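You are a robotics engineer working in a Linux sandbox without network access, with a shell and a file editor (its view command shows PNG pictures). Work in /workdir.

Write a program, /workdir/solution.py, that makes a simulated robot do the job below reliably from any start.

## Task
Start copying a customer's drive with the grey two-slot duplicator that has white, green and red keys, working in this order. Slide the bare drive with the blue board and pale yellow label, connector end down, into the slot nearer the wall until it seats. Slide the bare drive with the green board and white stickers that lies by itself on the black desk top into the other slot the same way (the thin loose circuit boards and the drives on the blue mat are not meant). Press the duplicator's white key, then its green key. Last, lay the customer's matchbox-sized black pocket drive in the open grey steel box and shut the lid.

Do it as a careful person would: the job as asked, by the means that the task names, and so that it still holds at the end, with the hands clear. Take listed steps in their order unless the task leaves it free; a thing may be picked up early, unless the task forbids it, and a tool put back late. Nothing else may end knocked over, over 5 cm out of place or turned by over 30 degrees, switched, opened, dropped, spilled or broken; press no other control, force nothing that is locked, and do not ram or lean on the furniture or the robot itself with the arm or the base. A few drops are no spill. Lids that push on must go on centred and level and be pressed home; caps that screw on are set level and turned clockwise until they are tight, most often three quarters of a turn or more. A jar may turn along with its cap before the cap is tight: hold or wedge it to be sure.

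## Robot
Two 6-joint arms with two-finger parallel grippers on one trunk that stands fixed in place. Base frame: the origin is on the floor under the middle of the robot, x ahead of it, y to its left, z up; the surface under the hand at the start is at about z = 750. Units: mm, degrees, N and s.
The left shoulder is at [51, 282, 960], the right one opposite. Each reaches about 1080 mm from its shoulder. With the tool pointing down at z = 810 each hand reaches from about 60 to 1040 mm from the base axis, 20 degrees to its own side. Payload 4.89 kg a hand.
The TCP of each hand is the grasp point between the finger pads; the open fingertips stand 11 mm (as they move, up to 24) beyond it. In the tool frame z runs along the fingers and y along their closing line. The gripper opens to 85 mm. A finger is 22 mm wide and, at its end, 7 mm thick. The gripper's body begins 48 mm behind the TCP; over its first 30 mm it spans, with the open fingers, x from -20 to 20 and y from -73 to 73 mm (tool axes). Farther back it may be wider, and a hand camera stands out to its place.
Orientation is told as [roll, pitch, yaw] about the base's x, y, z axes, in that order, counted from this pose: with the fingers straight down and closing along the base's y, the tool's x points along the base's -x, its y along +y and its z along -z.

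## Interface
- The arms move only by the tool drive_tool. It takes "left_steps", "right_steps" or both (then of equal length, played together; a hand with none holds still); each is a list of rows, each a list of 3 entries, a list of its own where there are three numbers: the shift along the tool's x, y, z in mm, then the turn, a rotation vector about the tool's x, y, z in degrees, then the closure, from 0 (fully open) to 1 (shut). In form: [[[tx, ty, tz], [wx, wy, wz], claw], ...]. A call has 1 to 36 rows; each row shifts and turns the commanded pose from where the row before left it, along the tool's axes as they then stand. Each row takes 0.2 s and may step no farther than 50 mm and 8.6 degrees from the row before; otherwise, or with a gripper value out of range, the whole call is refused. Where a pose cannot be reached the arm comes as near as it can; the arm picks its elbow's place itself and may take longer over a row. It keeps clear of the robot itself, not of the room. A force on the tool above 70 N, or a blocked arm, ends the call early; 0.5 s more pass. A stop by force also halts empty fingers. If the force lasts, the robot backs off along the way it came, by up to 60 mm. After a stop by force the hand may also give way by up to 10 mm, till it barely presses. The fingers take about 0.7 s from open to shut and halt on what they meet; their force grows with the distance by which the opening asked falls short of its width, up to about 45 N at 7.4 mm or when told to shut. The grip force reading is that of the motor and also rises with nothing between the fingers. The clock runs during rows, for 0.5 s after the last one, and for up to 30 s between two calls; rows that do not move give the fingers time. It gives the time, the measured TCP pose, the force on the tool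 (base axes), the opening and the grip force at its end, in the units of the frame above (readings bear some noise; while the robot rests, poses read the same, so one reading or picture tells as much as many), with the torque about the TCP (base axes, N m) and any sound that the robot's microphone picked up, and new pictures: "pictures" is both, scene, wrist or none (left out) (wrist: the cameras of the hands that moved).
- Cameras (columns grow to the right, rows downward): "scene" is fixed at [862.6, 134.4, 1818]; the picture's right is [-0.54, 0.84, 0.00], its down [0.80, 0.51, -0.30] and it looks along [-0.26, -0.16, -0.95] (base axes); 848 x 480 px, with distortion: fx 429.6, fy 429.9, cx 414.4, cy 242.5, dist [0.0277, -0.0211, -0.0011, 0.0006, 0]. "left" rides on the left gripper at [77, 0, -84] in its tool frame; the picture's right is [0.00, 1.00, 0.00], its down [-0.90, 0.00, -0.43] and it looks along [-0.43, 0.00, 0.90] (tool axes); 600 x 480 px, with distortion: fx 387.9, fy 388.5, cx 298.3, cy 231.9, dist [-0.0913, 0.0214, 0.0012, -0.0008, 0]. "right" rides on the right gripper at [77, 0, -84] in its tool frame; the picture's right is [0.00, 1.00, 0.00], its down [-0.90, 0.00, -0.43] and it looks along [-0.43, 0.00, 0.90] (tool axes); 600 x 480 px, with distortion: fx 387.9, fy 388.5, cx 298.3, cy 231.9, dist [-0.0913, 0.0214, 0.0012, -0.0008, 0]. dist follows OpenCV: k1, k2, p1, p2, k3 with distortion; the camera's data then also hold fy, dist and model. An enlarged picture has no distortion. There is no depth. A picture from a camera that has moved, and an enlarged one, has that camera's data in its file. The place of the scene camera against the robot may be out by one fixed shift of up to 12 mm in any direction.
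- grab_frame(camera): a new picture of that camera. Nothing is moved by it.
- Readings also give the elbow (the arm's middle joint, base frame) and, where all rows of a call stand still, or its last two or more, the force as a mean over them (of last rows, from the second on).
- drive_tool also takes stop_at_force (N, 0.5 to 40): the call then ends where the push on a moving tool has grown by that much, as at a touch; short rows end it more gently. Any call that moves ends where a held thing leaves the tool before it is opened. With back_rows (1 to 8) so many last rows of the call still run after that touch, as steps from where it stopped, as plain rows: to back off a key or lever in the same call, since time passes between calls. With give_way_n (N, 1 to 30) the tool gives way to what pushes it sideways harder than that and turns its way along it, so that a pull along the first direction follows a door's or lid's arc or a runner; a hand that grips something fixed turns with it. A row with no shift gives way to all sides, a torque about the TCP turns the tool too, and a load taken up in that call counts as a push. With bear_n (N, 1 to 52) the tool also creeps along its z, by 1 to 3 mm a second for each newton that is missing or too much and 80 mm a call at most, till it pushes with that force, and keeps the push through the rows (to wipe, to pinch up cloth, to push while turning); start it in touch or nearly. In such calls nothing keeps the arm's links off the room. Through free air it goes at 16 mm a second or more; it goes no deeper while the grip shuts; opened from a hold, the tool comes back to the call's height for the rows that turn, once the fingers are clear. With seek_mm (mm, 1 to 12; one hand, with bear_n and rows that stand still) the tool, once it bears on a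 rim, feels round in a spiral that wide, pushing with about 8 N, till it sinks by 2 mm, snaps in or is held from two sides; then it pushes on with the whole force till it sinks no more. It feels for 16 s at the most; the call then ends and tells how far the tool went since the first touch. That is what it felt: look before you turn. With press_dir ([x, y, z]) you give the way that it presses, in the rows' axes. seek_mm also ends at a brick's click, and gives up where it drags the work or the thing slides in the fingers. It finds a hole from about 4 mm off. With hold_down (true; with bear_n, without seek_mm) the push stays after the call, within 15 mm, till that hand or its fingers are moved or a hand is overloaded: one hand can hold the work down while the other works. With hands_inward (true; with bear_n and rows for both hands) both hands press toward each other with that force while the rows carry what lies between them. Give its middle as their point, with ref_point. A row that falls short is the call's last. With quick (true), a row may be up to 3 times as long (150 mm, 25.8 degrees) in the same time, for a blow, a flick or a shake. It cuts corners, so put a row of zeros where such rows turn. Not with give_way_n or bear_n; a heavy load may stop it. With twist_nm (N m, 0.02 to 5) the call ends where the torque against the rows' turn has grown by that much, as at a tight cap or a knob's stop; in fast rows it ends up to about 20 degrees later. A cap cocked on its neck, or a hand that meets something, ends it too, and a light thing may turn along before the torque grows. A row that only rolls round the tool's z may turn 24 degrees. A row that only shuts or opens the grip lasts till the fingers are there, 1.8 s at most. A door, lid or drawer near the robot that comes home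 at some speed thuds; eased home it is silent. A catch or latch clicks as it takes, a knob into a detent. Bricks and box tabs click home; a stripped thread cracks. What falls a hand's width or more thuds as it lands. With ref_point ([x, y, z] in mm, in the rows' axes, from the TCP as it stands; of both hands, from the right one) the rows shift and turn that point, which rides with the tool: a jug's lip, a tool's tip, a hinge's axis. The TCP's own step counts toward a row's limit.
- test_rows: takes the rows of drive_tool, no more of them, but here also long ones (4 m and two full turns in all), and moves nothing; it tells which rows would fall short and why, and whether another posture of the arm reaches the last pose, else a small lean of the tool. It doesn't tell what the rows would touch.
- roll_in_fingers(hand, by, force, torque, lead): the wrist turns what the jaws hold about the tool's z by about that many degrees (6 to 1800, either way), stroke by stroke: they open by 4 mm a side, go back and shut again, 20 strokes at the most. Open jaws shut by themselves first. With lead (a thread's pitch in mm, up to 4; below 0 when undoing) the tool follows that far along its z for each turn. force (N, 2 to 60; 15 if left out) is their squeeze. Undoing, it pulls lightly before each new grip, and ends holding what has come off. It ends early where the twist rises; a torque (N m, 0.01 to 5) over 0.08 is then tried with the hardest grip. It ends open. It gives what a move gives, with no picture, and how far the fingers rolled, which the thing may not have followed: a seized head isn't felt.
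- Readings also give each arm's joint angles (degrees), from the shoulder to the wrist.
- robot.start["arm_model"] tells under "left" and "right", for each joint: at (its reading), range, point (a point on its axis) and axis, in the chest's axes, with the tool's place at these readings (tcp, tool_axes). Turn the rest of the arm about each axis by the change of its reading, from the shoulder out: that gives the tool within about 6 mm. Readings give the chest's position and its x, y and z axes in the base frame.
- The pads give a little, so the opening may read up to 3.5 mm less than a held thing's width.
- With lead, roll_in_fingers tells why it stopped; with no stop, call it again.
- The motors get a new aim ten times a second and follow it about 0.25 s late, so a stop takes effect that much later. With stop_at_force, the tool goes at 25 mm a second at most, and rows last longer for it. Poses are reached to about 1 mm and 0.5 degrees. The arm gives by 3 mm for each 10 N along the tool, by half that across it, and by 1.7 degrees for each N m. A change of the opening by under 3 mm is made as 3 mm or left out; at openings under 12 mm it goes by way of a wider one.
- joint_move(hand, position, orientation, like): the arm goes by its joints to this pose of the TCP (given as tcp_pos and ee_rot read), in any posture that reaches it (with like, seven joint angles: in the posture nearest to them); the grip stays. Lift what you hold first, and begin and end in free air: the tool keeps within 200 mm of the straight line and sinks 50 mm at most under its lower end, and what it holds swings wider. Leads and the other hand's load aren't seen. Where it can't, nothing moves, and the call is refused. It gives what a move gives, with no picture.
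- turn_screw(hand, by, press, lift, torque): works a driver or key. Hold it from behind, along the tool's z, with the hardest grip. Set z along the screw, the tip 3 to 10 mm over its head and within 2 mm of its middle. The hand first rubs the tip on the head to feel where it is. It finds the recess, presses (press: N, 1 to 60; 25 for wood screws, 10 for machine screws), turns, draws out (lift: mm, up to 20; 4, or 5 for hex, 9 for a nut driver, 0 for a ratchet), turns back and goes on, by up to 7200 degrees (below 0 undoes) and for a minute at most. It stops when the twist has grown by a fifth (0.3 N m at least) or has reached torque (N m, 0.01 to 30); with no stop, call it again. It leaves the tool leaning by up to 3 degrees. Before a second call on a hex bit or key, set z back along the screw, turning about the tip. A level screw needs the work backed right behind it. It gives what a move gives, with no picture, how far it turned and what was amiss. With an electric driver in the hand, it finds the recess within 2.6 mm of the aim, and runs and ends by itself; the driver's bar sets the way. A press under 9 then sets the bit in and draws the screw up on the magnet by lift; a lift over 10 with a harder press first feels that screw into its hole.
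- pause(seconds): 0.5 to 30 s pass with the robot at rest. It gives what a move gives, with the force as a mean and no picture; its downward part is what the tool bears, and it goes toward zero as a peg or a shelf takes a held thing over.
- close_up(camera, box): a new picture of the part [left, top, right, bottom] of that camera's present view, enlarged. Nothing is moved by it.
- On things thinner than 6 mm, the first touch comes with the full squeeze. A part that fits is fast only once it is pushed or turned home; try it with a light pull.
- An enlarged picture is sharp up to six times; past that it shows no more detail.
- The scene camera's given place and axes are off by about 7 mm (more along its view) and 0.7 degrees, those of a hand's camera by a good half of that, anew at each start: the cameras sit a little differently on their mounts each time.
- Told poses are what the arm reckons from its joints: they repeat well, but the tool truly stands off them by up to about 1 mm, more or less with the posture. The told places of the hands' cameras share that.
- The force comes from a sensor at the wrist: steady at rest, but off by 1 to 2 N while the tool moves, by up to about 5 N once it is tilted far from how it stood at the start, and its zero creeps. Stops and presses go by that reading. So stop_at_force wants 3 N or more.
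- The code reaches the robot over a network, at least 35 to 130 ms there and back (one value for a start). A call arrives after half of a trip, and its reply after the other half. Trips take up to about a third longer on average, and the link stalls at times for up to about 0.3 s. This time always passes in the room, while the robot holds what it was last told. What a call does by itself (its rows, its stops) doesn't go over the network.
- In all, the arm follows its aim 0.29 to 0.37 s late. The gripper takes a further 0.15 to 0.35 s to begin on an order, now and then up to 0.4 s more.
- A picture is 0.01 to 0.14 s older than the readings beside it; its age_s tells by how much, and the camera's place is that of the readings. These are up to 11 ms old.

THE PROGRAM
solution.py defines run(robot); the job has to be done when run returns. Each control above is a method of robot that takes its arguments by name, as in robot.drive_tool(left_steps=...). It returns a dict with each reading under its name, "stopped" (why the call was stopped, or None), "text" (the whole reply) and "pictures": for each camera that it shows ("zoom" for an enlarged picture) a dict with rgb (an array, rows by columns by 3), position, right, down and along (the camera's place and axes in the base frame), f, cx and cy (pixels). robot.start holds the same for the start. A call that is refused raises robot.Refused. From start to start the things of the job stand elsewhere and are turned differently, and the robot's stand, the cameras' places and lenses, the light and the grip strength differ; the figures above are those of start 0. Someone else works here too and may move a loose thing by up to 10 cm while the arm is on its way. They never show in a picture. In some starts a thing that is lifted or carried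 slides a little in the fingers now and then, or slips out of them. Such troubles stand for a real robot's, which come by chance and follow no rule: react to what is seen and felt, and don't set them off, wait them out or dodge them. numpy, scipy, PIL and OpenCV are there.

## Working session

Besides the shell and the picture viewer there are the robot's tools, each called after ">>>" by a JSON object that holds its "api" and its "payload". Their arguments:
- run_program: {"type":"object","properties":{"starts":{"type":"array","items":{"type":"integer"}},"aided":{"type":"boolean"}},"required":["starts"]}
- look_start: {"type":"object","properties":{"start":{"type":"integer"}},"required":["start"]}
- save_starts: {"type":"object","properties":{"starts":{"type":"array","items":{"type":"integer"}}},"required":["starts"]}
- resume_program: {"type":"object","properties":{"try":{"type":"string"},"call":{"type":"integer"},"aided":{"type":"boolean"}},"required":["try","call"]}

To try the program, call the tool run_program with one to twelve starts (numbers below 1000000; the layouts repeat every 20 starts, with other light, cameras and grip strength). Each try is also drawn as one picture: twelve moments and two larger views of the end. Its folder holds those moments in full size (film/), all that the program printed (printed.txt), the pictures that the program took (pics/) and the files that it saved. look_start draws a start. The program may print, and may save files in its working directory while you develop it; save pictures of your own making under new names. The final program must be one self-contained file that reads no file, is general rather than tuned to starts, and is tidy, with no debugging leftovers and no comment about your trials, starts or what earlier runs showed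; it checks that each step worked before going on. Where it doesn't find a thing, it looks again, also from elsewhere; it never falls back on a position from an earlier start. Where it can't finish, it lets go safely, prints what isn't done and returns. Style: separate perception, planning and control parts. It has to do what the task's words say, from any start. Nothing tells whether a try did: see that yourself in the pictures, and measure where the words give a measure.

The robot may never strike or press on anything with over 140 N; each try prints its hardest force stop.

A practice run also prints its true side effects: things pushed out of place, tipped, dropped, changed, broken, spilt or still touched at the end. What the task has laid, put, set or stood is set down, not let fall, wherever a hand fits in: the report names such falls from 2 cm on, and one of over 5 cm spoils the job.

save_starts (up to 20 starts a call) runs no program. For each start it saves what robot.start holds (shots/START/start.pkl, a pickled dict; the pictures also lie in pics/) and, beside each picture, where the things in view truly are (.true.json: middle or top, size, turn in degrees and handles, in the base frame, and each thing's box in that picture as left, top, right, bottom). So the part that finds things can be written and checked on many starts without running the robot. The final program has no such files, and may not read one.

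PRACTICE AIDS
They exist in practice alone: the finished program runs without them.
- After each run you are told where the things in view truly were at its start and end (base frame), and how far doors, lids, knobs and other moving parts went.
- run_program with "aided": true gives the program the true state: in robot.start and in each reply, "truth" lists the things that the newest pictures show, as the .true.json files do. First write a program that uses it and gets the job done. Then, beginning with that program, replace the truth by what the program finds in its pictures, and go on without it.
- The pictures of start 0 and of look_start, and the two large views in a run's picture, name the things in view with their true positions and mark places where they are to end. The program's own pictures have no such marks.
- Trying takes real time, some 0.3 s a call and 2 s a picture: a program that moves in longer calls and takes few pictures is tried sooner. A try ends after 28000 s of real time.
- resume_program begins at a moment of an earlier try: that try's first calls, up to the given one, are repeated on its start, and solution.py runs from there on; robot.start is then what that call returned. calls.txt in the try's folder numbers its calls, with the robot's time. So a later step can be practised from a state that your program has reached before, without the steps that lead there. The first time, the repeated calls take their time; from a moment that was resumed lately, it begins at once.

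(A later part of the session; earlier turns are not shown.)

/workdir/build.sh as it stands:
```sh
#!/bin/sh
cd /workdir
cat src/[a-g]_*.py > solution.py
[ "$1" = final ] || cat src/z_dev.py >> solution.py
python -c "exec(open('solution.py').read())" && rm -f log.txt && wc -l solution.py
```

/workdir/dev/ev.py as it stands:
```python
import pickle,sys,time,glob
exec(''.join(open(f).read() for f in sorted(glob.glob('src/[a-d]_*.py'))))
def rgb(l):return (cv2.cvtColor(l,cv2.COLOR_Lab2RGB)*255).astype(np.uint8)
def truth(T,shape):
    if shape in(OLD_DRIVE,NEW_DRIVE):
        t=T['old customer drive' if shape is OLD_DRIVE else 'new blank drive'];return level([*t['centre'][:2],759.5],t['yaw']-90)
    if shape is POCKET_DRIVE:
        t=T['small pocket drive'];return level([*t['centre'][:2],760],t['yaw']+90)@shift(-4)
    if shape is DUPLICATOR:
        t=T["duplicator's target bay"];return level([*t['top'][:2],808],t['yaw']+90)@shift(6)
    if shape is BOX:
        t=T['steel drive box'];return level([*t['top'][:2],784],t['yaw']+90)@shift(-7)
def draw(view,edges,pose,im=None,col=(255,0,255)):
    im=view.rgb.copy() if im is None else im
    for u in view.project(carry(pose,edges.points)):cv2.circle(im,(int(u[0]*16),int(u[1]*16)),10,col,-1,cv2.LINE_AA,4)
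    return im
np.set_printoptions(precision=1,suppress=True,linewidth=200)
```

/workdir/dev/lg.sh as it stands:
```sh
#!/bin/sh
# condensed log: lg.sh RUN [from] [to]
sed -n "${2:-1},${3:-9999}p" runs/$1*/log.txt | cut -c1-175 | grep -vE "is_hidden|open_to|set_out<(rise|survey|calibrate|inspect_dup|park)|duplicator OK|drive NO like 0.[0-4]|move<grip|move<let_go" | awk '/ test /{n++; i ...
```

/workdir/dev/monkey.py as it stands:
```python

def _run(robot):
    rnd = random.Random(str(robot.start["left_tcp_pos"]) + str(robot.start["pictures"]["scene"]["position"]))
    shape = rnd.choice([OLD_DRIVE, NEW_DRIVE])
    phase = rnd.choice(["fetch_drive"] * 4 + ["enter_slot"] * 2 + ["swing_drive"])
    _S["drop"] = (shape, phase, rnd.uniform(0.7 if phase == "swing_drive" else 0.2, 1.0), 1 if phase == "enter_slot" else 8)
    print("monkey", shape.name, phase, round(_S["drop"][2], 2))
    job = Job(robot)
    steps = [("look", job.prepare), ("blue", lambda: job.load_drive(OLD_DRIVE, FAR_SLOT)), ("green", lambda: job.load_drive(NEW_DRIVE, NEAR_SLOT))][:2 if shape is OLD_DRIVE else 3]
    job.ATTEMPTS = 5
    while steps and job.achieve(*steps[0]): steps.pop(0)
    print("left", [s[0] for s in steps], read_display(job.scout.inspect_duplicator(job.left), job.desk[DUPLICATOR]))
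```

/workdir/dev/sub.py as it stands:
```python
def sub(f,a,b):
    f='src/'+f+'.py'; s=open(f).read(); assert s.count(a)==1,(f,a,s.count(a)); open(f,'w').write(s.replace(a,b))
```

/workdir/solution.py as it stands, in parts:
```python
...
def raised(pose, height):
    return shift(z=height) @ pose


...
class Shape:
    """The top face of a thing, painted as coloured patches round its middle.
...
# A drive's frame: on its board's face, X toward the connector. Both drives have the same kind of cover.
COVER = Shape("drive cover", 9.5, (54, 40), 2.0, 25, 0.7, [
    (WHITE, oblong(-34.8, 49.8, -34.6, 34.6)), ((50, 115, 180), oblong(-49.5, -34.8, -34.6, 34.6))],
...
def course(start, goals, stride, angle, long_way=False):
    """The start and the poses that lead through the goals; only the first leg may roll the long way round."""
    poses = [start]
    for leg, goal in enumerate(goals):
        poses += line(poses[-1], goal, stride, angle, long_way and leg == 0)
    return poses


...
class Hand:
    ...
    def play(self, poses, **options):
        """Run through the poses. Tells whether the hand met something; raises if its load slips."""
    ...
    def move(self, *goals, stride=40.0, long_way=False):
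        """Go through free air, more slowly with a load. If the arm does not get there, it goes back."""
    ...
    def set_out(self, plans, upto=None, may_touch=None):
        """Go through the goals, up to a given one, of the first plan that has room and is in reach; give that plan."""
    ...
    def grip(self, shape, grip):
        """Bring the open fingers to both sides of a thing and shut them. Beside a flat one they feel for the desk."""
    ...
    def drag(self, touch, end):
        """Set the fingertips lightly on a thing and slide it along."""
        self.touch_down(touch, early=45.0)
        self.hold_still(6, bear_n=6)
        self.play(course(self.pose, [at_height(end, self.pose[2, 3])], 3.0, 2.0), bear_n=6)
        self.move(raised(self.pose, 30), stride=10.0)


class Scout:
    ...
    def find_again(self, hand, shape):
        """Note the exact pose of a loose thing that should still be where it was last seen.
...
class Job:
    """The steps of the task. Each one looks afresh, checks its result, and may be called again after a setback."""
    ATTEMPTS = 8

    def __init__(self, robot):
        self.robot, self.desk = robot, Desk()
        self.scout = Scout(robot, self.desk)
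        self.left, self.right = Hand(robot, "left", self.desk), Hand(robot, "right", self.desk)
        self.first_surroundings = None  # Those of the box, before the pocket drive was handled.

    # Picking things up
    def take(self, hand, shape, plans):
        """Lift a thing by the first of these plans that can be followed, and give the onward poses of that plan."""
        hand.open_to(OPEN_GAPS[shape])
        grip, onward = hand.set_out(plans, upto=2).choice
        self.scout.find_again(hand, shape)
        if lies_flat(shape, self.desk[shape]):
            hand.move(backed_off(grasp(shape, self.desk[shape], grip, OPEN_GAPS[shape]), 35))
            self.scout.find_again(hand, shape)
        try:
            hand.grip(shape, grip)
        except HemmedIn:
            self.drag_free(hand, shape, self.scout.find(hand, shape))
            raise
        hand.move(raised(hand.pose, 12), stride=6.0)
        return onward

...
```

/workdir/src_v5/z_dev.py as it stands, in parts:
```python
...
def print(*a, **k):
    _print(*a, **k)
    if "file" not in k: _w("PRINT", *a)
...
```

View /workdir/runs/039_start303/film.png

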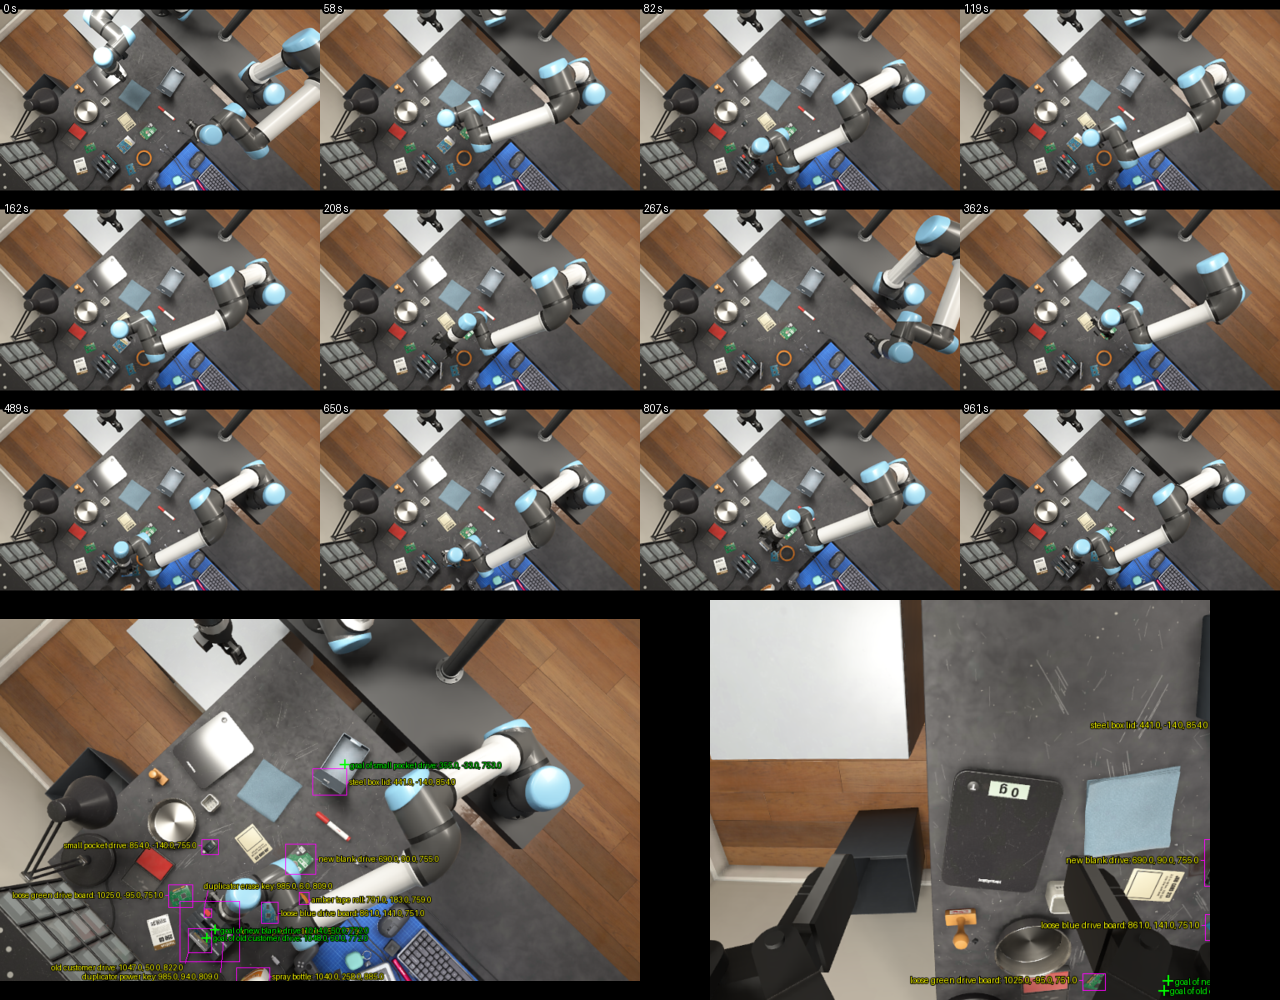

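```bash
cd /workdir && grep -E "^    p3[6-9] " runs/039_start303/log.txt | cut -c1-160 | head -20; ls runs/039_start303/pics | wc -l; python - <<'E'
import re,glob,numpy as np
rows=[]
for f in glob.glob('runs/*/log.txt'):
    for l in open(f):
        m=re.match(r'\s+p(\d+) (drive cover|blue drive|green drive) OK like ([\d.]+) sup ([\d.]+) shown ([\d.]+) mid \[(.*?)\] X \[(.*?)\] Z \[(.*?)\] true \(\[(.*?)\], (.*?), (.*?)\)',l)
        if m:
            mid=np.array(m[6].split(),float);t=np.array(m[9].split(','),float)
            rows.append((m[2],float(m[3]),float(m[4]),float(m[5]),round(np.linalg.norm(mid-t)),float(m[11]),f[5:-8],m[1]))
seen=set()
bad=[r for r in rows if r[4]>12 and r[6][:3]>'012']
for r in bad:
    if r[6:] in seen: continue
    seen.add(r[6:]);print(r)
c=np.array([r[1] for r in rows if r[0]=='drive cover' and r[4]<=12]);print(len(c),np.percentile(c,[0,2,5,10,25,50]))
E
```

```text
    p36 blue drive NO like 0.47 sup 0.45 shown 1.00 mid [854.3  49.5 799.3] X [ -0.2   0.  -57.3] Z [57.3 -1.4 -0.2] true ([855.0, 49.0, 800.0], 90.0, 90)
    p36 blue drive NO like 0.41 sup 0.53 shown 1.00 mid [859.9  49.3 809.2] X [ -2.1   0.7 -57.3] Z [57.3 -0.7 -2.1] true ([855.0, 49.0, 800.0], 90.0, 90)
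    p36 blue drive NO like 0.47 sup 0.45 shown 1.00 mid [854.3  49.5 799.2] X [ -0.2   0.  -57.3] Z [57.3 -1.4 -0.2] true ([855.0, 49.0, 800.0], 90.0, 90)
    p36 blue drive NO like 0.41 sup 0.53 shown 1.00 mid [859.9  49.3 809.2] X [ -2.1   0.7 -57.3] Z [57.3 -0.7 -2.1] true ([855.0, 49.0, 800.0], 90.0, 90)
    p37 duplicator OK like 0.85 sup 0.73 shown 1.00 err [ 0.1  0.1 -0.3  0.1  0.1  0.1]
    p37 duplicator OK like 0.85 sup 0.73 shown 1.00 err [ 0.1  0.1 -0.3  0.1  0.1  0.1]
    p37 blue drive NO like 0.41 sup 0.12 shown 0.68 mid [1015.    51.6  850. ] X [ -0.7   0.2 -57.3] Z [-57.3  -0.2   0.7] true ([855.0, 49.0, 800.0], 90.0, 90)
    p37 blue drive NO like 0.45 sup 0.13 shown 0.55 mid [1048.2   51.9  830. ] X [ -0.2   0.2 -57.3] Z [-57.3  -0.1   0.2] true ([855.0, 49.0, 800.0], 90.0, 90)
    p38 drive cover OK like 0.71 sup 0.62 shown 1.00 mid [817.4  44.5 839.3] X [-54.   -9.5  16.7] Z [-18.    7.4 -53.9] true ([855.0, 49.0, 800.0], 90.0, 90)
    p39 drive cover OK like 0.70 sup 0.52 shown 1.00 mid [880.1  41.8 747.6] X [-56.9   5.3  -4. ] Z [  3.4  -6.7 -56.8] true ([855.0, 49.0, 800.0], 90.0, 90)
    p39 drive cover OK like 0.71 sup 0.49 shown 1.00 mid [827.7  49.2 820.2] X [-56.5  -1.3   9.2] Z [ -9.3   1.8 -56.5] true ([855.0, 49.0, 800.0], 90.0, 90)
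94
('drive cover', 0.71, 0.62, 1.0, 55, 90.0, '039_start303', '38')
('drive cover', 0.7, 0.52, 1.0, 59, 90.0, '039_start303', '39')
('blue drive', 0.79, 0.62, 0.6, 22, 90.0, '037_start303', '52')
('drive cover', 0.88, 0.84, 0.77, 56, 176.0, '026_start205', '19')
('drive cover', 0.86, 0.74, 1.0, 98, 176.0, '026_start205', '20')
56 [0.8   0.806 0.86  0.885 0.92  0.94 ]
```

```bash
cd /workdir && cat > dev/t42.py <<'E'
exec(open('dev/pd.py').read())
run='runs/039_start303'
fs=[f for f in sorted(glob.glob(f'{run}/pics/*.png'),key=lambda f:int(os.path.basename(f).split('_')[0])) if not os.path.basename(f).startswith('000')]
print(len(fs),[os.path.basename(f) for f in fs[:3]])
E
python dev/t42.py; python dev/show.py 039_start303 36 38 39
```

```text
47 ['150_scene.png', '155_zoom.png', '156_zoom.png']
```

View /workdir/pics/a.png

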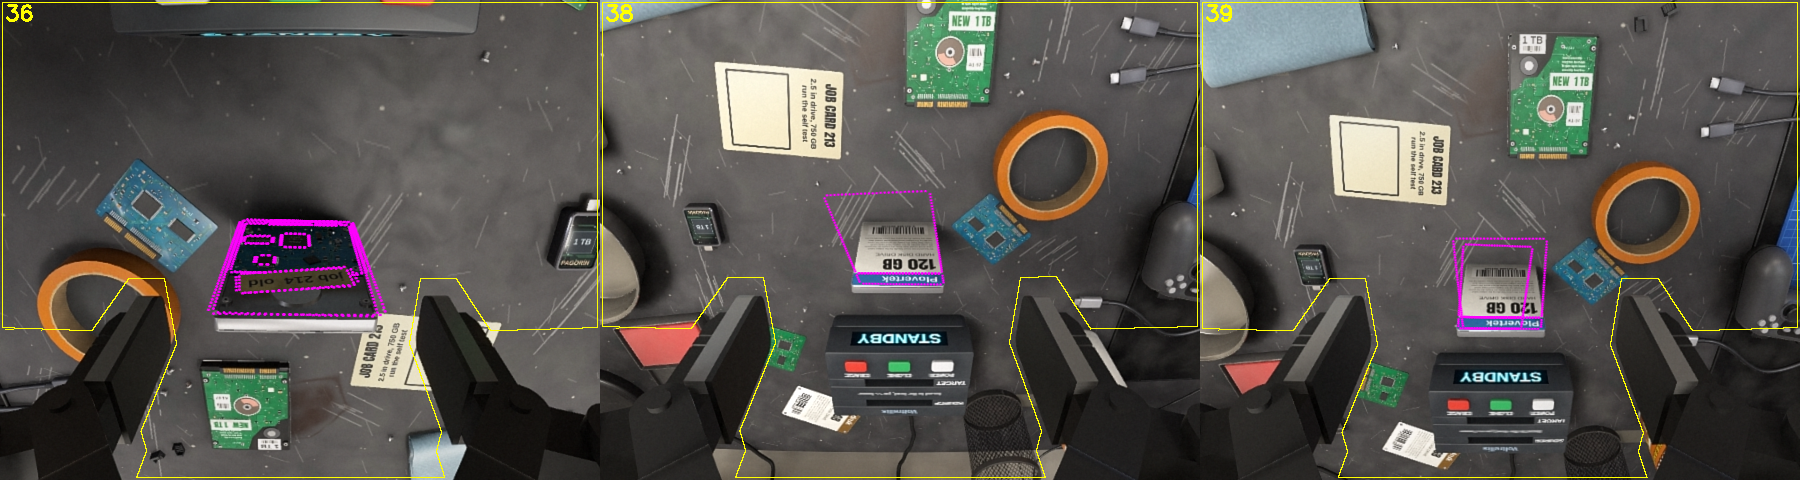

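```bash
cd /workdir && python - <<'E'
exec(open('dev/sub.py').read())
sub('c_shape','Shape("drive cover", 9.5, (54, 40), 2.0, 25, 0.7, [','Shape("drive cover", 9.5, (54, 40), 2.0, 25, 0.78, [')
sub('g_job','''        grip, onward = hand.set_out(plans, upto=2).choice
        self.scout.find_again(hand, shape)
''','''        grip, onward = hand.set_out(plans, upto=2).choice
        if abs(grip.tilt) < 90:  # From its end, the camera sees too little of a thing's face.
            self.scout.find_again(hand, shape)
''')
sub('f_hand','''        self.move(raised(self.pose, 30), stride=10.0)''','''        self.play(course(self.pose, [raised(self.pose, 35)], 10.0, 2.0))''')
sub('g_job','ATTEMPTS = 8','ATTEMPTS = 12')
E
sed -i 's/job.ATTEMPTS = 5/job.ATTEMPTS = 8/' dev/monkey.py; ./build.sh; cat dev/monkey.py >> solution.py
```

```text
1819 solution.py
```

>>> {"api": "run_program", "payload": {"starts": [200,204,205,206,211,217], "aided": true}}

```text
start 200: the program ran to its end; ended at 232 s after 130 calls; force stops 0; side effects: none; picture: runs/040_start200/film.png
truly, at the start (base frame, mm): old customer drive middle [850.0, 50.0, 755.0], turned 90.0 degrees; duplicator's source bay top [1048.0, 50.0, 772.0], turned -90.0 degrees; new blank drive middle [690.0, 90.0, 755.0], turned 90.0 degrees; duplicator's target bay top [1014.0, 50.0, 772.0], turned -90.0 degrees; duplicator power key middle [985.0, 94.0, 809.0], slid to -0.0 (shut 0.0, open 2.0); duplicator clone key middle [985.0, 50.0, 809.0], slid to -0.0 (shut 0.0, open 2.0); small pocket drive middle [854.0, -140.0, 755.0], turned -90.0 degrees; steel drive box top [420.0, -107.0, 753.0], turned 176.0 degrees; steel box lid middle [414.0, -195.0, 854.0], turned to 110.0 degrees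 (shut 0.0, open 110.0); box lock screw middle [408.0, -208.0, 898.0], turned to -0.0 degrees (shut 0.0, open 90.0); folded blue wiping cloth middle [590.0, -135.0, 753.0], its own corners [[503.0, -71.0, 751.0], [503.0, -78.0, 753.0], [507.0, -76.0, 754.0], [511.0, -73.0, 756.0]], 27% lying open; kitchen scale tare button middle [533.0, -399.0, 769.0], slid to -0.0 (shut 0.0, open 2.0); steel drive box middle [420.0, -100.0, 767.0], turned 176.0 degrees; kitchen scale middle [625.0, -355.0, 759.0], turned -97.0 degrees; monitor power button middle [807.0, 411.0, 971.0], slid to -0.0 (shut 0.0, open 1.0); black adapter plug middle [545.0, 244.0, 754.0], turned -160.0 degrees
truly, at the end (base frame, mm): old customer drive middle [1048.0, 50.0, 822.0], turned -90.0 degrees; duplicator's source bay top [1048.0, 50.0, 772.0], turned -90.0 degrees; new blank drive middle [1012.0, 50.0, 822.0], turned -90.0 degrees; duplicator's target bay top [1014.0, 50.0, 772.0], turned -90.0 degrees; duplicator power key middle [985.0, 94.0, 809.0], slid to -0.0 (shut 0.0, open 2.0); duplicator clone key middle [985.0, 50.0, 809.0], slid to -0.0 (shut 0.0, open 2.0); small pocket drive middle [854.0, -140.0, 755.0], turned -90.0 degrees; steel drive box top [420.0, -107.0, 753.0], turned 176.0 degrees; steel box lid middle [414.0, -195.0, 854.0], turned to 110.0 degrees (shut 0.0, open 110.0); duplicator erase key middle [985.0, 6.0, 809.0], slid to -0.0 (shut 0.0, open 2.0); drive duplicator middle [1020.0, 50.0, 779.0], turned -90.0 degrees; stray screw middle [960.0, -55.0, 752.0], turned -15.0 degrees; loose blue drive board middle [935.0, 182.0, 751.0], turned -114.0 degrees; loose green drive board middle [1025.0, -95.0, 751.0], turned -22.0 degrees; amber tape roll middle [825.0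, 190.0, 759.0], turned -90.0 degrees; spray bottle middle [1040.0, 258.0, 885.0], turned -10.0 degrees
truly, parts that move: duplicator power key slides from 0 (shut) to 2 (open) mm: -0 at the start, -0 to -0 on the way, -0 at the end; duplicator clone key slides from 0 (shut) to 2 (open) mm: -0 at the start, -0 to -0 on the way, -0 at the end; steel box lid turns from 0 (shut) to 110 (open) degrees: 110 at the start, 110 to 110 on the way, 110 at the end; box lock screw turns from 0 (shut) to 90 (open) degrees: -0 at the start, -0 to -0 on the way, -0 at the end; kitchen scale tare button slides from 0 (shut) to 2 (open) mm: -0 at the start, -0 to -0 on the way, -0 at the end; monitor power button slides from 0 (shut) to 1 (open) mm: -0 at the start, -0 to -0 on the way, -0 at the end; mouse main button slides from 0 (shut) to 1 (open) mm: -0 at the start, -0 to -0 on the way, -0 at the end; mouse menu button slides from 0 (shut) to 1 (open) mm: -0 at the start, -0 to -0 on the way, -0 at the end
monkey green drive enter_slot 0.62
Setback while trying to green: the green drive is not to be seen where it was
Setback while trying to green: the green drive slipped out of the fingers
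left [] STANDBY

start 204: the program ran to its end; ended at 160 s after 86 calls; force stops 0; side effects: none; picture: runs/040_start204/film.png
truly, at the start (base frame, mm): old customer drive middle [850.0, 50.0, 755.0], turned 90.0 degrees; duplicator's source bay top [1048.0, 50.0, 772.0], turned -90.0 degrees; new blank drive middle [690.0, 90.0, 755.0], turned 90.0 degrees; duplicator's target bay top [1014.0, 50.0, 772.0], turned -90.0 degrees; duplicator power key middle [985.0, 94.0, 809.0], slid to -0.0 (shut 0.0, open 2.0); duplicator clone key middle [985.0, 50.0, 809.0], slid to -0.0 (shut 0.0, open 2.0); small pocket drive middle [854.0, -140.0, 755.0], turned -90.0 degrees; steel drive box top [365.0, -128.0, 753.0], turned -113.0 degrees; steel box lid middle [447.0, -162.0, 854.0], turned to 110.0 degrees (shut 0.0, open 110.0); box lock screw middle [457.0, -171.0, 898.0], turned to -0.0 degrees (shut 0.0, open 90.0); marker pen middle [525.0, 90.0, 759.0], turned -84.0 degrees; black rubber bumper middle [620.0, 180.0, 753.0], turned -60.0 degrees; black adapter plug middle [545.0, 244.0, 754.0], turned -160.0 degrees; black rubber bumper middle [632.0, 158.0, 753.0], turned 10.0 degrees; kitchen scale middle [625.0, -355.0, 759.0], turned -97.0 degrees; kitchen scale tare button middle [533.0, -399.0, 769.0], slid to -0.0 (shut 0.0, open 2.0)
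truly, at the end (base frame, mm): old customer drive middle [1047.0, 50.0, 822.0], turned -90.0 degrees; duplicator's source bay top [1048.0, 50.0, 772.0], turned -90.0 degrees; new blank drive middle [690.0, 90.0, 755.0], turned 90.0 degrees; duplicator's target bay top [1014.0, 50.0, 772.0], turned -90.0 degrees; duplicator power key middle [985.0, 94.0, 809.0], slid to -0.0 (shut 0.0, open 2.0); duplicator clone key middle [985.0, 50.0, 809.0], slid to -0.0 (shut 0.0, open 2.0); small pocket drive middle [854.0, -140.0, 755.0], turned -90.0 degrees; steel drive box top [365.0, -128.0, 753.0], turned -113.0 degrees; steel box lid middle [447.0, -162.0, 854.0], turned to 110.0 degrees (shut 0.0, open 110.0); duplicator erase key middle [985.0, 6.0, 809.0], slid to -0.0 (shut 0.0, open 2.0); drive duplicator middle [1020.0, 50.0, 779.0], turned -90.0 degrees; stray screw middle [960.0, -55.0, 752.0], turned -15.0 degrees; loose blue drive board middle [935.0, 182.0, 751.0], turned -114.0 degrees; loose green drive board middle [1025.0, -95.0, 751.0], turned -22.0 degrees; amber tape roll middle [825.0, 190.0, 759.0], turned -90.0 degrees; spray bottle middle [1040.0, 258.0, 885.0], turned -10.0 degrees
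truly, parts that move: duplicator power key slides from 0 (shut) to 2 (open) mm: -0 at the start, -0 to -0 on the way, -0 at the end; duplicator clone key slides from 0 (shut) to 2 (open) mm: -0 at the start, -0 to -0 on the way, -0 at the end; steel box lid turns from 0 (shut) to 110 (open) degrees: 110 at the start, 110 to 110 on the way, 110 at the end; box lock screw turns from 0 (shut) to 90 (open) degrees: -0 at the start, -0 to -0 on the way, -0 at the end; kitchen scale tare button slides from 0 (shut) to 2 (open) mm: -0 at the start, -0 to -0 on the way, -0 at the end; mouse main button slides from 0 (shut) to 1 (open) mm: -0 at the start, -0 to -0 on the way, -0 at the end; mouse menu button slides from 0 (shut) to 1 (open) mm: -0 at the start, -0 to -0 on the way, -0 at the end; keyboard right arrow key slides from 0 (shut) to 3 (open) mm: -0 at the start, -0 to -0 on the way, -0 at the end
monkey blue drive enter_slot 0.37
Setback while trying to blue: the blue drive is not to be seen where it was
Setback while trying to blue: the blue drive slipped out of the fingers
left [] STANDBY

start 205: the program ran to its end; ended at 180 s after 95 calls; force stops 0; side effects: none; picture: runs/040_start205/film.png
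truly, at the start (base frame, mm): old customer drive middle [850.0, 50.0, 755.0], turned 90.0 degrees; duplicator's source bay top [1048.0, 50.0, 772.0], turned -90.0 degrees; new blank drive middle [690.0, 90.0, 755.0], turned 90.0 degrees; duplicator's target bay top [1014.0, 50.0, 772.0], turned -90.0 degrees; duplicator power key middle [985.0, 94.0, 809.0], slid to -0.0 (shut 0.0, open 2.0); duplicator clone key middle [985.0, 50.0, 809.0], slid to -0.0 (shut 0.0, open 2.0); small pocket drive middle [854.0, -140.0, 755.0], turned -90.0 degrees; steel drive box top [427.0, -138.0, 753.0], turned -79.0 degrees; steel box lid middle [513.0, -120.0, 854.0], turned to 110.0 degrees (shut 0.0, open 110.0); box lock screw middle [527.0, -122.0, 898.0], turned to -0.0 degrees (shut 0.0, open 90.0); kitchen scale tare button middle [533.0, -399.0, 769.0], slid to -0.0 (shut 0.0, open 2.0); kitchen scale middle [625.0, -355.0, 759.0], turned -97.0 degrees; folded blue wiping cloth middle [590.0, -135.0, 753.0], its own corners [[503.0, -71.0, 751.0], [503.0, -78.0, 753.0], [507.0, -76.0, 754.0], [511.0, -73.0, 756.0]], 27% lying open; steel drive box middle [420.0, -139.0, 767.0], turned -79.0 degrees; marker pen middle [525.0, 90.0, 759.0], turned -84.0 degrees; black adapter plug middle [545.0, 244.0, 754.0], turned -160.0 degrees
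truly, at the end (base frame, mm): old customer drive middle [1050.0, 50.0, 822.0], turned -90.0 degrees; duplicator's source bay top [1048.0, 50.0, 772.0], turned -90.0 degrees; new blank drive middle [690.0, 90.0, 755.0], turned 90.0 degrees; duplicator's target bay top [1014.0, 50.0, 772.0], turned -90.0 degrees; duplicator power key middle [985.0, 94.0, 809.0], slid to -0.0 (shut 0.0, open 2.0); duplicator clone key middle [985.0, 50.0, 809.0], slid to -0.0 (shut 0.0, open 2.0); small pocket drive middle [854.0, -140.0, 755.0], turned -90.0 degrees; steel drive box top [427.0, -138.0, 753.0], turned -79.0 degrees; steel box lid middle [513.0, -120.0, 854.0], turned to 110.0 degrees (shut 0.0, open 110.0); duplicator erase key middle [985.0, 6.0, 809.0], slid to -0.0 (shut 0.0, open 2.0); drive duplicator middle [1020.0, 50.0, 779.0], turned -90.0 degrees; stray screw middle [960.0, -55.0, 752.0], turned -15.0 degrees; loose blue drive board middle [935.0, 182.0, 751.0], turned -114.0 degrees; loose green drive board middle [1025.0, -95.0, 751.0], turned -22.0 degrees; amber tape roll middle [825.0, 190.0, 759.0], turned -90.0 degrees; spray bottle trigger middle [1004.0, 264.0, 975.0], turned to -0.0 degrees (shut 0.0, open 20.0)
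truly, parts that move: duplicator power key slides from 0 (shut) to 2 (open) mm: -0 at the start, -0 to -0 on the way, -0 at the end; duplicator clone key slides from 0 (shut) to 2 (open) mm: -0 at the start, -0 to -0 on the way, -0 at the end; steel box lid turns from 0 (shut) to 110 (open) degrees: 110 at the start, 110 to 110 on the way, 110 at the end; box lock screw turns from 0 (shut) to 90 (open) degrees: -0 at the start, -0 to -0 on the way, -0 at the end; kitchen scale tare button slides from 0 (shut) to 2 (open) mm: -0 at the start, -0 to -0 on the way, -0 at the end; mouse main button slides from 0 (shut) to 1 (open) mm: -0 at the start, -0 to -0 on the way, -0 at the end; mouse menu button slides from 0 (shut) to 1 (open) mm: -0 at the start, -0 to -0 on the way, -0 at the end; keyboard right arrow key slides from 0 (shut) to 3 (open) mm: -0 at the start, -0 to -0 on the way, -0 at the end
monkey blue drive enter_slot 0.33
Setback while trying to blue: the blue drive slipped out of the fingers
Setback while trying to blue: the blue drive slipped out of the fingers
left [] STANDBY

start 206: the program ran to its end; ended at 137 s after 69 calls; force stops 0; side effects: none; picture: runs/040_start206/film.png
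truly, at the start (base frame, mm): old customer drive middle [850.0, 50.0, 755.0], turned 90.0 degrees; duplicator's source bay top [1048.0, 50.0, 772.0], turned -90.0 degrees; new blank drive middle [690.0, 90.0, 755.0], turned 90.0 degrees; duplicator's target bay top [1014.0, 50.0, 772.0], turned -90.0 degrees; duplicator power key middle [985.0, 94.0, 809.0], slid to -0.0 (shut 0.0, open 2.0); duplicator clone key middle [985.0, 50.0, 809.0], slid to -0.0 (shut 0.0, open 2.0); small pocket drive middle [854.0, -140.0, 755.0], turned -90.0 degrees; steel drive box top [396.0, -124.0, 753.0], turned -36.0 degrees; steel box lid middle [449.0, -53.0, 854.0], turned to 110.0 degrees (shut 0.0, open 110.0); box lock screw middle [460.0, -46.0, 898.0], turned to -0.0 degrees (shut 0.0, open 90.0); black adapter plug middle [545.0, 244.0, 754.0], turned -160.0 degrees; black rubber bumper middle [620.0, 180.0, 753.0], turned -60.0 degrees; marker pen middle [525.0, 90.0, 759.0], turned -84.0 degrees; mouse menu button middle [625.0, 422.0, 787.0], slid to -0.0 (shut 0.0, open 1.0); black rubber bumper middle [632.0, 158.0, 753.0], turned 10.0 degrees; free grey cable end middle [677.0, 245.0, 753.0], turned 172.0 degrees
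truly, at the end (base frame, mm): old customer drive middle [1047.0, 50.0, 822.0], turned -90.0 degrees; duplicator's source bay top [1048.0, 50.0, 772.0], turned -90.0 degrees; new blank drive middle [690.0, 90.0, 755.0], turned 90.0 degrees; duplicator's target bay top [1014.0, 50.0, 772.0], turned -90.0 degrees; duplicator power key middle [985.0, 94.0, 809.0], slid to -0.0 (shut 0.0, open 2.0); duplicator clone key middle [985.0, 50.0, 809.0], slid to -0.0 (shut 0.0, open 2.0); small pocket drive middle [854.0, -140.0, 755.0], turned -90.0 degrees; steel drive box top [396.0, -124.0, 753.0], turned -36.0 degrees; steel box lid middle [449.0, -53.0, 854.0], turned to 110.0 degrees (shut 0.0, open 110.0); duplicator erase key middle [985.0, 6.0, 809.0], slid to -0.0 (shut 0.0, open 2.0); drive duplicator middle [1020.0, 50.0, 779.0], turned -90.0 degrees; stray screw middle [960.0, -55.0, 752.0], turned -15.0 degrees; loose blue drive board middle [935.0, 182.0, 751.0], turned -114.0 degrees; loose green drive board middle [1025.0, -95.0, 751.0], turned -22.0 degrees; amber tape roll middle [825.0, 190.0, 759.0], turned -90.0 degrees; spray bottle middle [1040.0, 258.0, 885.0], turned -10.0 degrees
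truly, parts that move: duplicator power key slides from 0 (shut) to 2 (open) mm: -0 at the start, -0 to -0 on the way, -0 at the end; duplicator clone key slides from 0 (shut) to 2 (open) mm: -0 at the start, -0 to -0 on the way, -0 at the end; steel box lid turns from 0 (shut) to 110 (open) degrees: 110 at the start, 110 to 110 on the way, 110 at the end; box lock screw turns from 0 (shut) to 90 (open) degrees: -0 at the start, -0 to -0 on the way, -0 at the end; mouse menu button slides from 0 (shut) to 1 (open) mm: -0 at the start, -0 to -0 on the way, -0 at the end; kitchen scale tare button slides from 0 (shut) to 2 (open) mm: -0 at the start, -0 to -0 on the way, -0 at the end; mouse main button slides from 0 (shut) to 1 (open) mm: -0 at the start, -0 to -0 on the way, -0 at the end; keyboard right arrow key slides from 0 (shut) to 3 (open) mm: -0 at the start, -0 to -0 on the way, -0 at the end
monkey blue drive enter_slot 0.98
Setback while trying to blue: the blue drive slipped out of the fingers
left [] STANDBY

start 211: the program ran to its end; ended at 196 s after 100 calls; force stops 0; side effects: none; picture: runs/040_start211/film.png
truly, at the start (base frame, mm): old customer drive middle [850.0, 0.0, 755.0], turned 90.0 degrees; duplicator's source bay top [1029.0, -13.0, 772.0], turned -95.0 degrees; new blank drive middle [690.0, 40.0, 755.0], turned 90.0 degrees; duplicator's target bay top [995.0, -10.0, 772.0], turned -95.0 degrees; duplicator power key middle [970.0, 37.0, 809.0], slid to -0.0 (shut 0.0, open 2.0); duplicator clone key middle [966.0, -7.0, 809.0], slid to -0.0 (shut 0.0, open 2.0); small pocket drive middle [854.0, -190.0, 755.0], turned -90.0 degrees; steel drive box top [336.0, -131.0, 753.0], turned -122.0 degrees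; steel box lid middle [411.0, -177.0, 854.0], turned to 110.0 degrees (shut 0.0, open 110.0); box lock screw middle [420.0, -188.0, 898.0], turned to -0.0 degrees (shut 0.0, open 90.0); monitor power button middle [807.0, 361.0, 971.0], slid to -0.0 (shut 0.0, open 1.0); free grey cable end middle [677.0, 195.0, 753.0], turned 172.0 degrees; black adapter plug middle [545.0, 194.0, 754.0], turned -160.0 degrees; mouse menu button middle [625.0, 372.0, 787.0], slid to -0.0 (shut 0.0, open 1.0); black rubber bumper middle [620.0, 130.0, 753.0], turned -60.0 degrees; second grey cable end middle [712.0, 195.0, 753.0], turned -170.0 degrees
truly, at the end (base frame, mm): old customer drive middle [1029.0, -13.0, 822.0], turned -95.0 degrees; new blank drive middle [993.0, -9.0, 822.0], turned -95.0 degrees; duplicator power key middle [970.0, 37.0, 809.0], slid to -0.0 (shut 0.0, open 2.0); duplicator clone key middle [966.0, -7.0, 809.0], slid to -0.0 (shut 0.0, open 2.0); small pocket drive middle [854.0, -190.0, 755.0], turned -90.0 degrees; steel drive box top [336.0, -131.0, 753.0], turned -122.0 degrees; steel box lid middle [411.0, -177.0, 854.0], turned to 110.0 degrees (shut 0.0, open 110.0); duplicator erase key middle [962.0, -51.0, 809.0], slid to -0.0 (shut 0.0, open 2.0); drive duplicator middle [1001.0, -10.0, 779.0], turned -95.0 degrees; stray screw middle [960.0, -105.0, 752.0], turned -15.0 degrees; loose blue drive board middle [935.0, 132.0, 751.0], turned -114.0 degrees; amber tape roll middle [825.0, 140.0, 759.0], turned -90.0 degrees; loose green drive board middle [1025.0, -145.0, 751.0], turned -22.0 degrees; spray bottle trigger middle [1004.0, 214.0, 975.0], turned to -0.0 degrees (shut 0.0, open 20.0); spray bottle middle [1040.0, 208.0, 885.0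], turned -10.0 degrees; job card middle [745.0, -100.0, 750.0], turned -6.0 degrees
truly, parts that move: duplicator power key slides from 0 (shut) to 2 (open) mm: -0 at the start, -0 to -0 on the way, -0 at the end; duplicator clone key slides from 0 (shut) to 2 (open) mm: -0 at the start, -0 to -0 on the way, -0 at the end; steel box lid turns from 0 (shut) to 110 (open) degrees: 110 at the start, 110 to 110 on the way, 110 at the end; box lock screw turns from 0 (shut) to 90 (open) degrees: -0 at the start, -0 to -0 on the way, -0 at the end; monitor power button slides from 0 (shut) to 1 (open) mm: -0 at the start, -0 to -0 on the way, -0 at the end; mouse menu button slides from 0 (shut) to 1 (open) mm: -0 at the start, -0 to -0 on the way, -0 at the end; kitchen scale tare button slides from 0 (shut) to 2 (open) mm: -0 at the start, -0 to -0 on the way, -0 at the end; keyboard right arrow key slides from 0 (shut) to 3 (open) mm: -0 at the start, -0 to -0 on the way, -0 at the end
monkey green drive enter_slot 0.4
Setback while trying to green: the green drive slipped out of the fingers
left [] STANDBY

start 217: the program ran to its end; ended at 391 s after 246 calls; force stops 0; side effects: dead board was pushed out of place; picture: runs/040_start217/film.png
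truly, at the start (base frame, mm): old customer drive middle [850.0, 0.0, 755.0], turned 90.0 degrees; duplicator's source bay top [1034.0, -22.0, 772.0], turned -101.0 degrees; new blank drive middle [690.0, 40.0, 755.0], turned 90.0 degrees; duplicator's target bay top [1000.0, -15.0, 772.0], turned -101.0 degrees; duplicator power key middle [980.0, 34.0, 809.0], slid to -0.0 (shut 0.0, open 2.0); duplicator clone key middle [972.0, -9.0, 809.0], slid to -0.0 (shut 0.0, open 2.0); small pocket drive middle [854.0, -190.0, 755.0], turned -90.0 degrees; steel drive box top [393.0, -34.0, 753.0], turned -132.0 degrees; steel box lid middle [459.0, -93.0, 854.0], turned to 110.0 degrees (shut 0.0, open 110.0); box lock screw middle [465.0, -105.0, 898.0], turned to -0.0 degrees (shut 0.0, open 90.0); free grey cable end middle [677.0, 195.0, 753.0], turned 172.0 degrees; black adapter plug middle [545.0, 194.0, 754.0], turned -160.0 degrees; mouse menu button middle [625.0, 372.0, 787.0], slid to -0.0 (shut 0.0, open 1.0); black rubber bumper middle [620.0, 130.0, 753.0], turned -60.0 degrees; second grey cable end middle [712.0, 195.0, 753.0], turned -170.0 degrees; black rubber bumper middle [632.0, 108.0, 753.0], turned 10.0 degrees
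truly, at the end (base frame, mm): old customer drive middle [1033.0, -22.0, 822.0], turned -101.0 degrees; new blank drive middle [999.0, -15.0, 822.0], turned -101.0 degrees; duplicator power key middle [980.0, 34.0, 809.0], slid to -0.0 (shut 0.0, open 2.0); duplicator clone key middle [972.0, -9.0, 809.0], slid to -0.0 (shut 0.0, open 2.0); small pocket drive middle [854.0, -190.0, 755.0], turned -90.0 degrees; steel drive box top [393.0, -34.0, 753.0], turned -132.0 degrees; steel box lid middle [459.0, -93.0, 854.0], turned to 110.0 degrees (shut 0.0, open 110.0); duplicator erase key middle [963.0, -53.0, 809.0], slid to -0.0 (shut 0.0, open 2.0); drive duplicator middle [1006.0, -16.0, 779.0], turned -101.0 degrees; loose blue drive board middle [882.0, 87.0, 751.0], turned -113.0 degrees; stray screw middle [960.0, -105.0, 752.0], turned -15.0 degrees; amber tape roll middle [807.0, 142.0, 759.0], turned -99.0 degrees; loose green drive board middle [1025.0, -145.0, 751.0], turned -22.0 degrees; spray bottle trigger middle [1004.0, 214.0, 975.0], turned to -0.0 degrees (shut 0.0, open 20.0); spray bottle middle [1040.0, 208.0, 885.0], turned -10.0 degrees; job card middle [745.0, -100.0, 750.0], turned -6.0 degrees
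truly, parts that move: duplicator power key slides from 0 (shut) to 2 (open) mm: -0 at the start, -0 to -0 on the way, -0 at the end; duplicator clone key slides from 0 (shut) to 2 (open) mm: -0 at the start, -0 to -0 on the way, -0 at the end; steel box lid turns from 0 (shut) to 110 (open) degrees: 110 at the start, 110 to 110 on the way, 110 at the end; box lock screw turns from 0 (shut) to 90 (open) degrees: -0 at the start, -0 to -0 on the way, -0 at the end; mouse menu button slides from 0 (shut) to 1 (open) mm: -0 at the start, -0 to -0 on the way, -0 at the end; mouse wheel turns from 0 (shut) to 360 (open) degrees: 0 at the start, 0 to 0 on the way, 0 at the end; kitchen scale tare button slides from 0 (shut) to 2 (open) mm: -0 at the start, -0 to -0 on the way, -0 at the end; keyboard right arrow key slides from 0 (shut) to 3 (open) mm: -0 at the start, -0 to -0 on the way, -0 at the end
monkey green drive fetch_drive 0.79
Setback while trying to green: the green drive slipped out of the fingers
Setback while trying to green: the left hand has no way to its goal
Setback while trying to green: the left hand has no way to its goal
left [] STANDBY
```

```bash
cd /workdir; n=$(grep -n DROP runs/040_start217/log.txt | cut -d: -f1); dev/lg.sh 040_start217 $n | head -50; for s in 200 204 205 206 211; do echo == $s; n=$(grep -n DROP runs/040_start$s/log.txt | cut -d: -f1); dev/lg.sh 040_start$s $n | grep -E "true|Grip|PRINT" | head -4; done
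```

```text
DROP green drive fetch_drive 11 of 15
#87 t178 l move<fetch_drive<load_drive n16 [983.9 -11.5 883.8] [  0.1 -55.2 -11.2] F [-0.3 -2.  -1.2] gap 60.1 0.0 
#88 t180 l give_up_load<move<fetch_drive n4 [983.9 -11.5 883.9] [  0.1 -55.2 -11.2] F [-0.3 -1.9 -1. ] gap 60.1 0.1 
PRINT Setback while trying to green: the green drive slipped out of the fingers
    p22 green drive NO like -0.05 sup 0.17 shown 0.60 err [ 54.2 120.4  67.2  64.7  71.7 -65. ]
    p23 green drive OK like 0.93 sup 0.79 shown 1.00 err [ 0.8  0.3  1.6  0.1  0.2 -0.2]
#103 test row 2, 3, 4, 5, 6, 7, 8, 9, 10, 11, 12 (row 2: joint 3 at its end (1 is at the sho
   ...8 tests
    p24 green drive OK like 0.92 sup 0.77 shown 1.00 err [ 0.2  1.1  0.8  0.   0.1 -0.1]
#116 t207 l move<set_out<drag_free n8 [900.5  76.9 846.6] [  0.1 -20.   44.9] F [ 0.3 -1.4  0.5] gap 7.2 0.0 
#117 t208 l feel<touch_down<drag n3 [901.1  76.2 834. ] [  0.1 -20.   44.9] F [ 0.2 -1.1  0.7] gap 7.2 0.0 
#118 t216 l feel<touch_down<drag n36 [902.2  77.1 799.9] [  0.1 -20.   44.9] F [ 0.4 -1.3  0.4] gap 7.2 0.1 
#119 t220 l feel<touch_down<drag n22 [902.   77.  787.7] [  0.1 -19.9  44.9] F [ 0.1 -1.   1.8] gap 7.2 0.1 STOP in row 17 (left hand): the force on the tool changed
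#120 t222 l drag<drag_free<rearrange n6 [902.7  77.4 787.4] [  0.1 -19.9  44.9] F [-1.  -1.9  4.7] gap 7.2 0.0 
#121 t226 l drag<drag_free<rearrange n14 [869.5  59.4 787.3] [ -0.3 -20.2  45.5] F [ 3.3  1.  10.4] gap 7.2 0.0 
#122 t227 l drag<drag_free<rearrange n4 [867.3  58.2 816.6] [  0.  -19.8  45.4] F [ 0.4 -0.9  0.1] gap 7.2 0.0 
PRINT Setback while trying to green: the left hand has no way to its goal
    p25 green drive NO like -0.04 sup 0.17 shown 0.23 err [ 27.7 145.5  77.2  64.1  71.3 -65.2]
    p26 green drive OK like 0.89 sup 0.79 shown 1.00 err [ 0.9  0.9  0.3  0.   0.1 -0. ]
#135 test row 7, 8, 9, 10, 11, 12 (row 7: joint 3 at its end (1 is at the shoulder); short b
   ...24 tests
    p27 green drive OK like 0.89 sup 0.80 shown 1.00 err [ 0.9  0.3  0.8  0.   0.1 -0.1]
#164 t256 l move<set_out<drag_free n6 [868.5  57.6 846.8] [  0.1 -20.    0.1] F [-0.2 -1.5  0. ] gap 8.1 0.1 
#165 t258 l feel<touch_down<drag n3 [869.1  56.8 834.3] [  0.  -19.9  -0.4] F [-0.2 -1.5  0.2] gap 8.1 0.0 
#166 t266 l feel<touch_down<drag n36 [869.6  56.8 800.4] [  0.  -19.9   0.1] F [-0.8 -1.4  0.6] gap 8.1 0.1 
#167 t270 l feel<touch_down<drag n22 [869.5  56.7 787.9] [  0.1 -19.9   0.1] F [-0.3 -1.2  1.6] gap 8.1 0.1 STOP in row 17 (left hand): the force on the tool changed
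#168 t272 l drag<drag_free<rearrange n6 [870.1  56.6 787.7] [  0.1 -20.    0.1] F [-1.2 -1.2  4.4] gap 8.1 0.0 
#169 t275 l drag<drag_free<rearrange n14 [851.9  23.7 787.6] [  0.  -20.1   0.3] F [1.4 1.7 8.3] gap 8.5 1.1 
#170 t277 l drag<drag_free<rearrange n4 [851.2  23.  818. ] [ -0.3 -19.8   0.4] F [ 0.4 -1.5 -0.8] gap 8.1 0.0 
PRINT Setback while trying to green: the left hand has no way to its goal
    p28 green drive NO like -0.04 sup 0.17 shown 0.25 err [ -8.7 153.   77.7  63.6  70.7 -65.6]
    p29 green drive OK like 0.94 sup 0.81 shown 0.96 err [ 1.   1.  -0.2 -0.   0.1  0. ]
#183 test row 11, 12 (row 11: joint 6 at its end (1 is at the shoulder); short by 5.0 mm and
   ...4 tests
#188 t296 l move<set_out<take n11 [834.7 -21.1 861.7] [ 0.6  0.  73. ] F [ 0.3 -1.3  0.9] gap 80.9 0.1 
    p30 green drive OK like 0.91 sup 0.76 shown 1.00 err [1.2 0.2 1.8 0.  0.3 0.4]
#190 t298 l move<take<rearrange n2 [844.5   9.  794.9] [ 0.   0.3 73.4] F [ 0.2 -1.7  1.2] gap 80.9 0.0 
    p31 green drive OK like 0.89 sup 0.82 shown 1.00 err [ 1.2 -0.2  1.4 -0.   0.3  0.4]
     green drive Grip(tilt=0, roll=180, from_back=False)
#192 t302 l feel<touch_down<grip n6 [848.7  24.8 770.4] [-0.2 -0.2 73.4] F [ 0.  -1.6  1.2] gap 80.9 0.0 
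#193 t305 l feel<touch_down<grip n18 [848.1  23.9 762.9] [-0.1 -0.2 73.4] F [ 1.  -1.7  1.5] gap 80.9 0.3 STOP in row 12 (left hand): the force on the tool changed
#196 t309 l grip<_grip<take n5 [848.7  23.8 767.7] [ 0.  -0.1 73.4] F [ 0.1 -1.2  0.2] gap 69.5 40.2 
#197 t310 l move<take<rearrange n3 [848.9  24.  779.6] [-0.1 -0.2 73.4] F [ 0.1 -1.6 -1. ] gap 69.5 39.9 
#198 test row 7, 8 (row 7: joint 6 at its end (1 is at the shoulder); short by 5.0 mm and 12
   ...2 tests
#201 t319 l move<set_out<swing_drive n36 [823.8  17.6 792.3] [  -0.2   -0.1 -119.1] F [-0.4 -0.7 -0.4] gap 69.5 40.1 
#202 t322 l move<set_out<swing_drive n13 [844.5  15.1 792.8] [ -0.1  -0.4 169.3] F [-0.3 -1.4 -0.5] gap 69.5 40.0 
    p32 green drive OK like 0.70 sup 0.80 shown 0.88 mid [843.5  14.8 780.6] X [ 56.3 -10.6  -1.6] Z [ 1.4 -1.  57.3] true ([844.0, 15.0, 781.0], 79.0, 2)
     slid [-0.7 -0.2  0.7  0.6  1.3 -0.1]
#204 t325 l feel<touch_down<set_down n3 [844.9  15.5 782.2] [  0.6   1.1 168.9] F [-0.3 -1.4 -0.3] gap 69.5 39.3 
== 200
PRINT Setback while trying to green: the green drive slipped out of the fingers
    p27 green drive OK like 0.84 sup 0.82 shown 0.54 mid [1011.2   50.7  821.1] X [ -2.2   0.2 -57.3] Z [-57.3  -0.1   2.2] true ([1012.0, 50.0, 822.0], -90.0, 92)
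PRINT left [] STANDBY
== 204
PRINT Setback while trying to blue: the blue drive slipped out of the fingers
    p20 blue drive NO like 0.67 sup 0.30 shown 0.64 mid [1018.8   53.5  837.7] X [  3.   -0.3 -57.2] Z [-57.2   0.1  -3. ] true ([1047.0, 50.0, 822.0], -90.0, 90)
PRINT left [] STANDBY
== 205
PRINT Setback while trying to blue: the blue drive slipped out of the fingers
    p20 blue drive NO like 0.63 sup 0.30 shown 0.76 mid [1022.8   47.1  839.1] X [ 13.3  -0.5 -55.7] Z [-55.7  -0.5 -13.3] true ([1050.0, 50.0, 822.0], -90.0, 88)
PRINT left [] STANDBY
== 206
PRINT Setback while trying to blue: the blue drive slipped out of the fingers
    p16 blue drive NO like 0.66 sup 0.30 shown 0.65 mid [1018.7   54.7  838.4] X [  6.7  -0.4 -56.9] Z [-56.9  -0.5  -6.7] true ([1047.0, 50.0, 822.0], -90.0, 90)
PRINT left [] STANDBY
== 211
PRINT Setback while trying to green: the green drive slipped out of the fingers
    p23 green drive OK like 0.81 sup 0.78 shown 0.54 mid [994.2  -7.7 821.9] X [ -0.8   0.  -57.3] Z [-57.1   4.6   0.8] true ([993.0, -9.0, 822.0], -95.0, 92)
PRINT left [] STANDBY
```

```bash
cd /workdir && python - <<'E'
import re,glob
from collections import Counter
C=Counter();n=0
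for f in sorted(glob.glob('runs/*/log.txt')):
    L=open(f).read().split('\n');n+=1
    for i,l in enumerate(L):
        if 'slipped out' in l:
            j=max((k for k in range(i) if 'give_up_load<' in L[k] and 'open_to' not in L[k] and 'let_go' not in L[k] and 'feel<give' not in L[k]),default=None)
            if j is None or any('DROP' in x for x in L[j-3:j]): continue
            w=L[j-1].split()
            C[('pocket' if 'pocket drive slipped' in l else 'drive', w[3] if len(w)>3 else '?')]+=1
print(n);
for k,v in sorted(C.items()):print(k,v)
E
```

```text
106
('drive', 'give_up_load<move<fetch_drive') 1
('drive', 'move<fetch_drive<load_drive') 2
('drive', 'move<set_out<swing_drive') 8
('pocket', 'move<set_out<stow_pocket_drive') 4
```

```bash
cd /workdir && grep -l Traceback runs/*/log.txt; ./build.sh; cp -r src src_v6
```

```text
runs/013_start20/log.txt
runs/014_start20/log.txt
runs/020_start103/log.txt
runs/021_start103/log.txt
runs/022_start103/log.txt
runs/026_start205/log.txt
1819 solution.py
```

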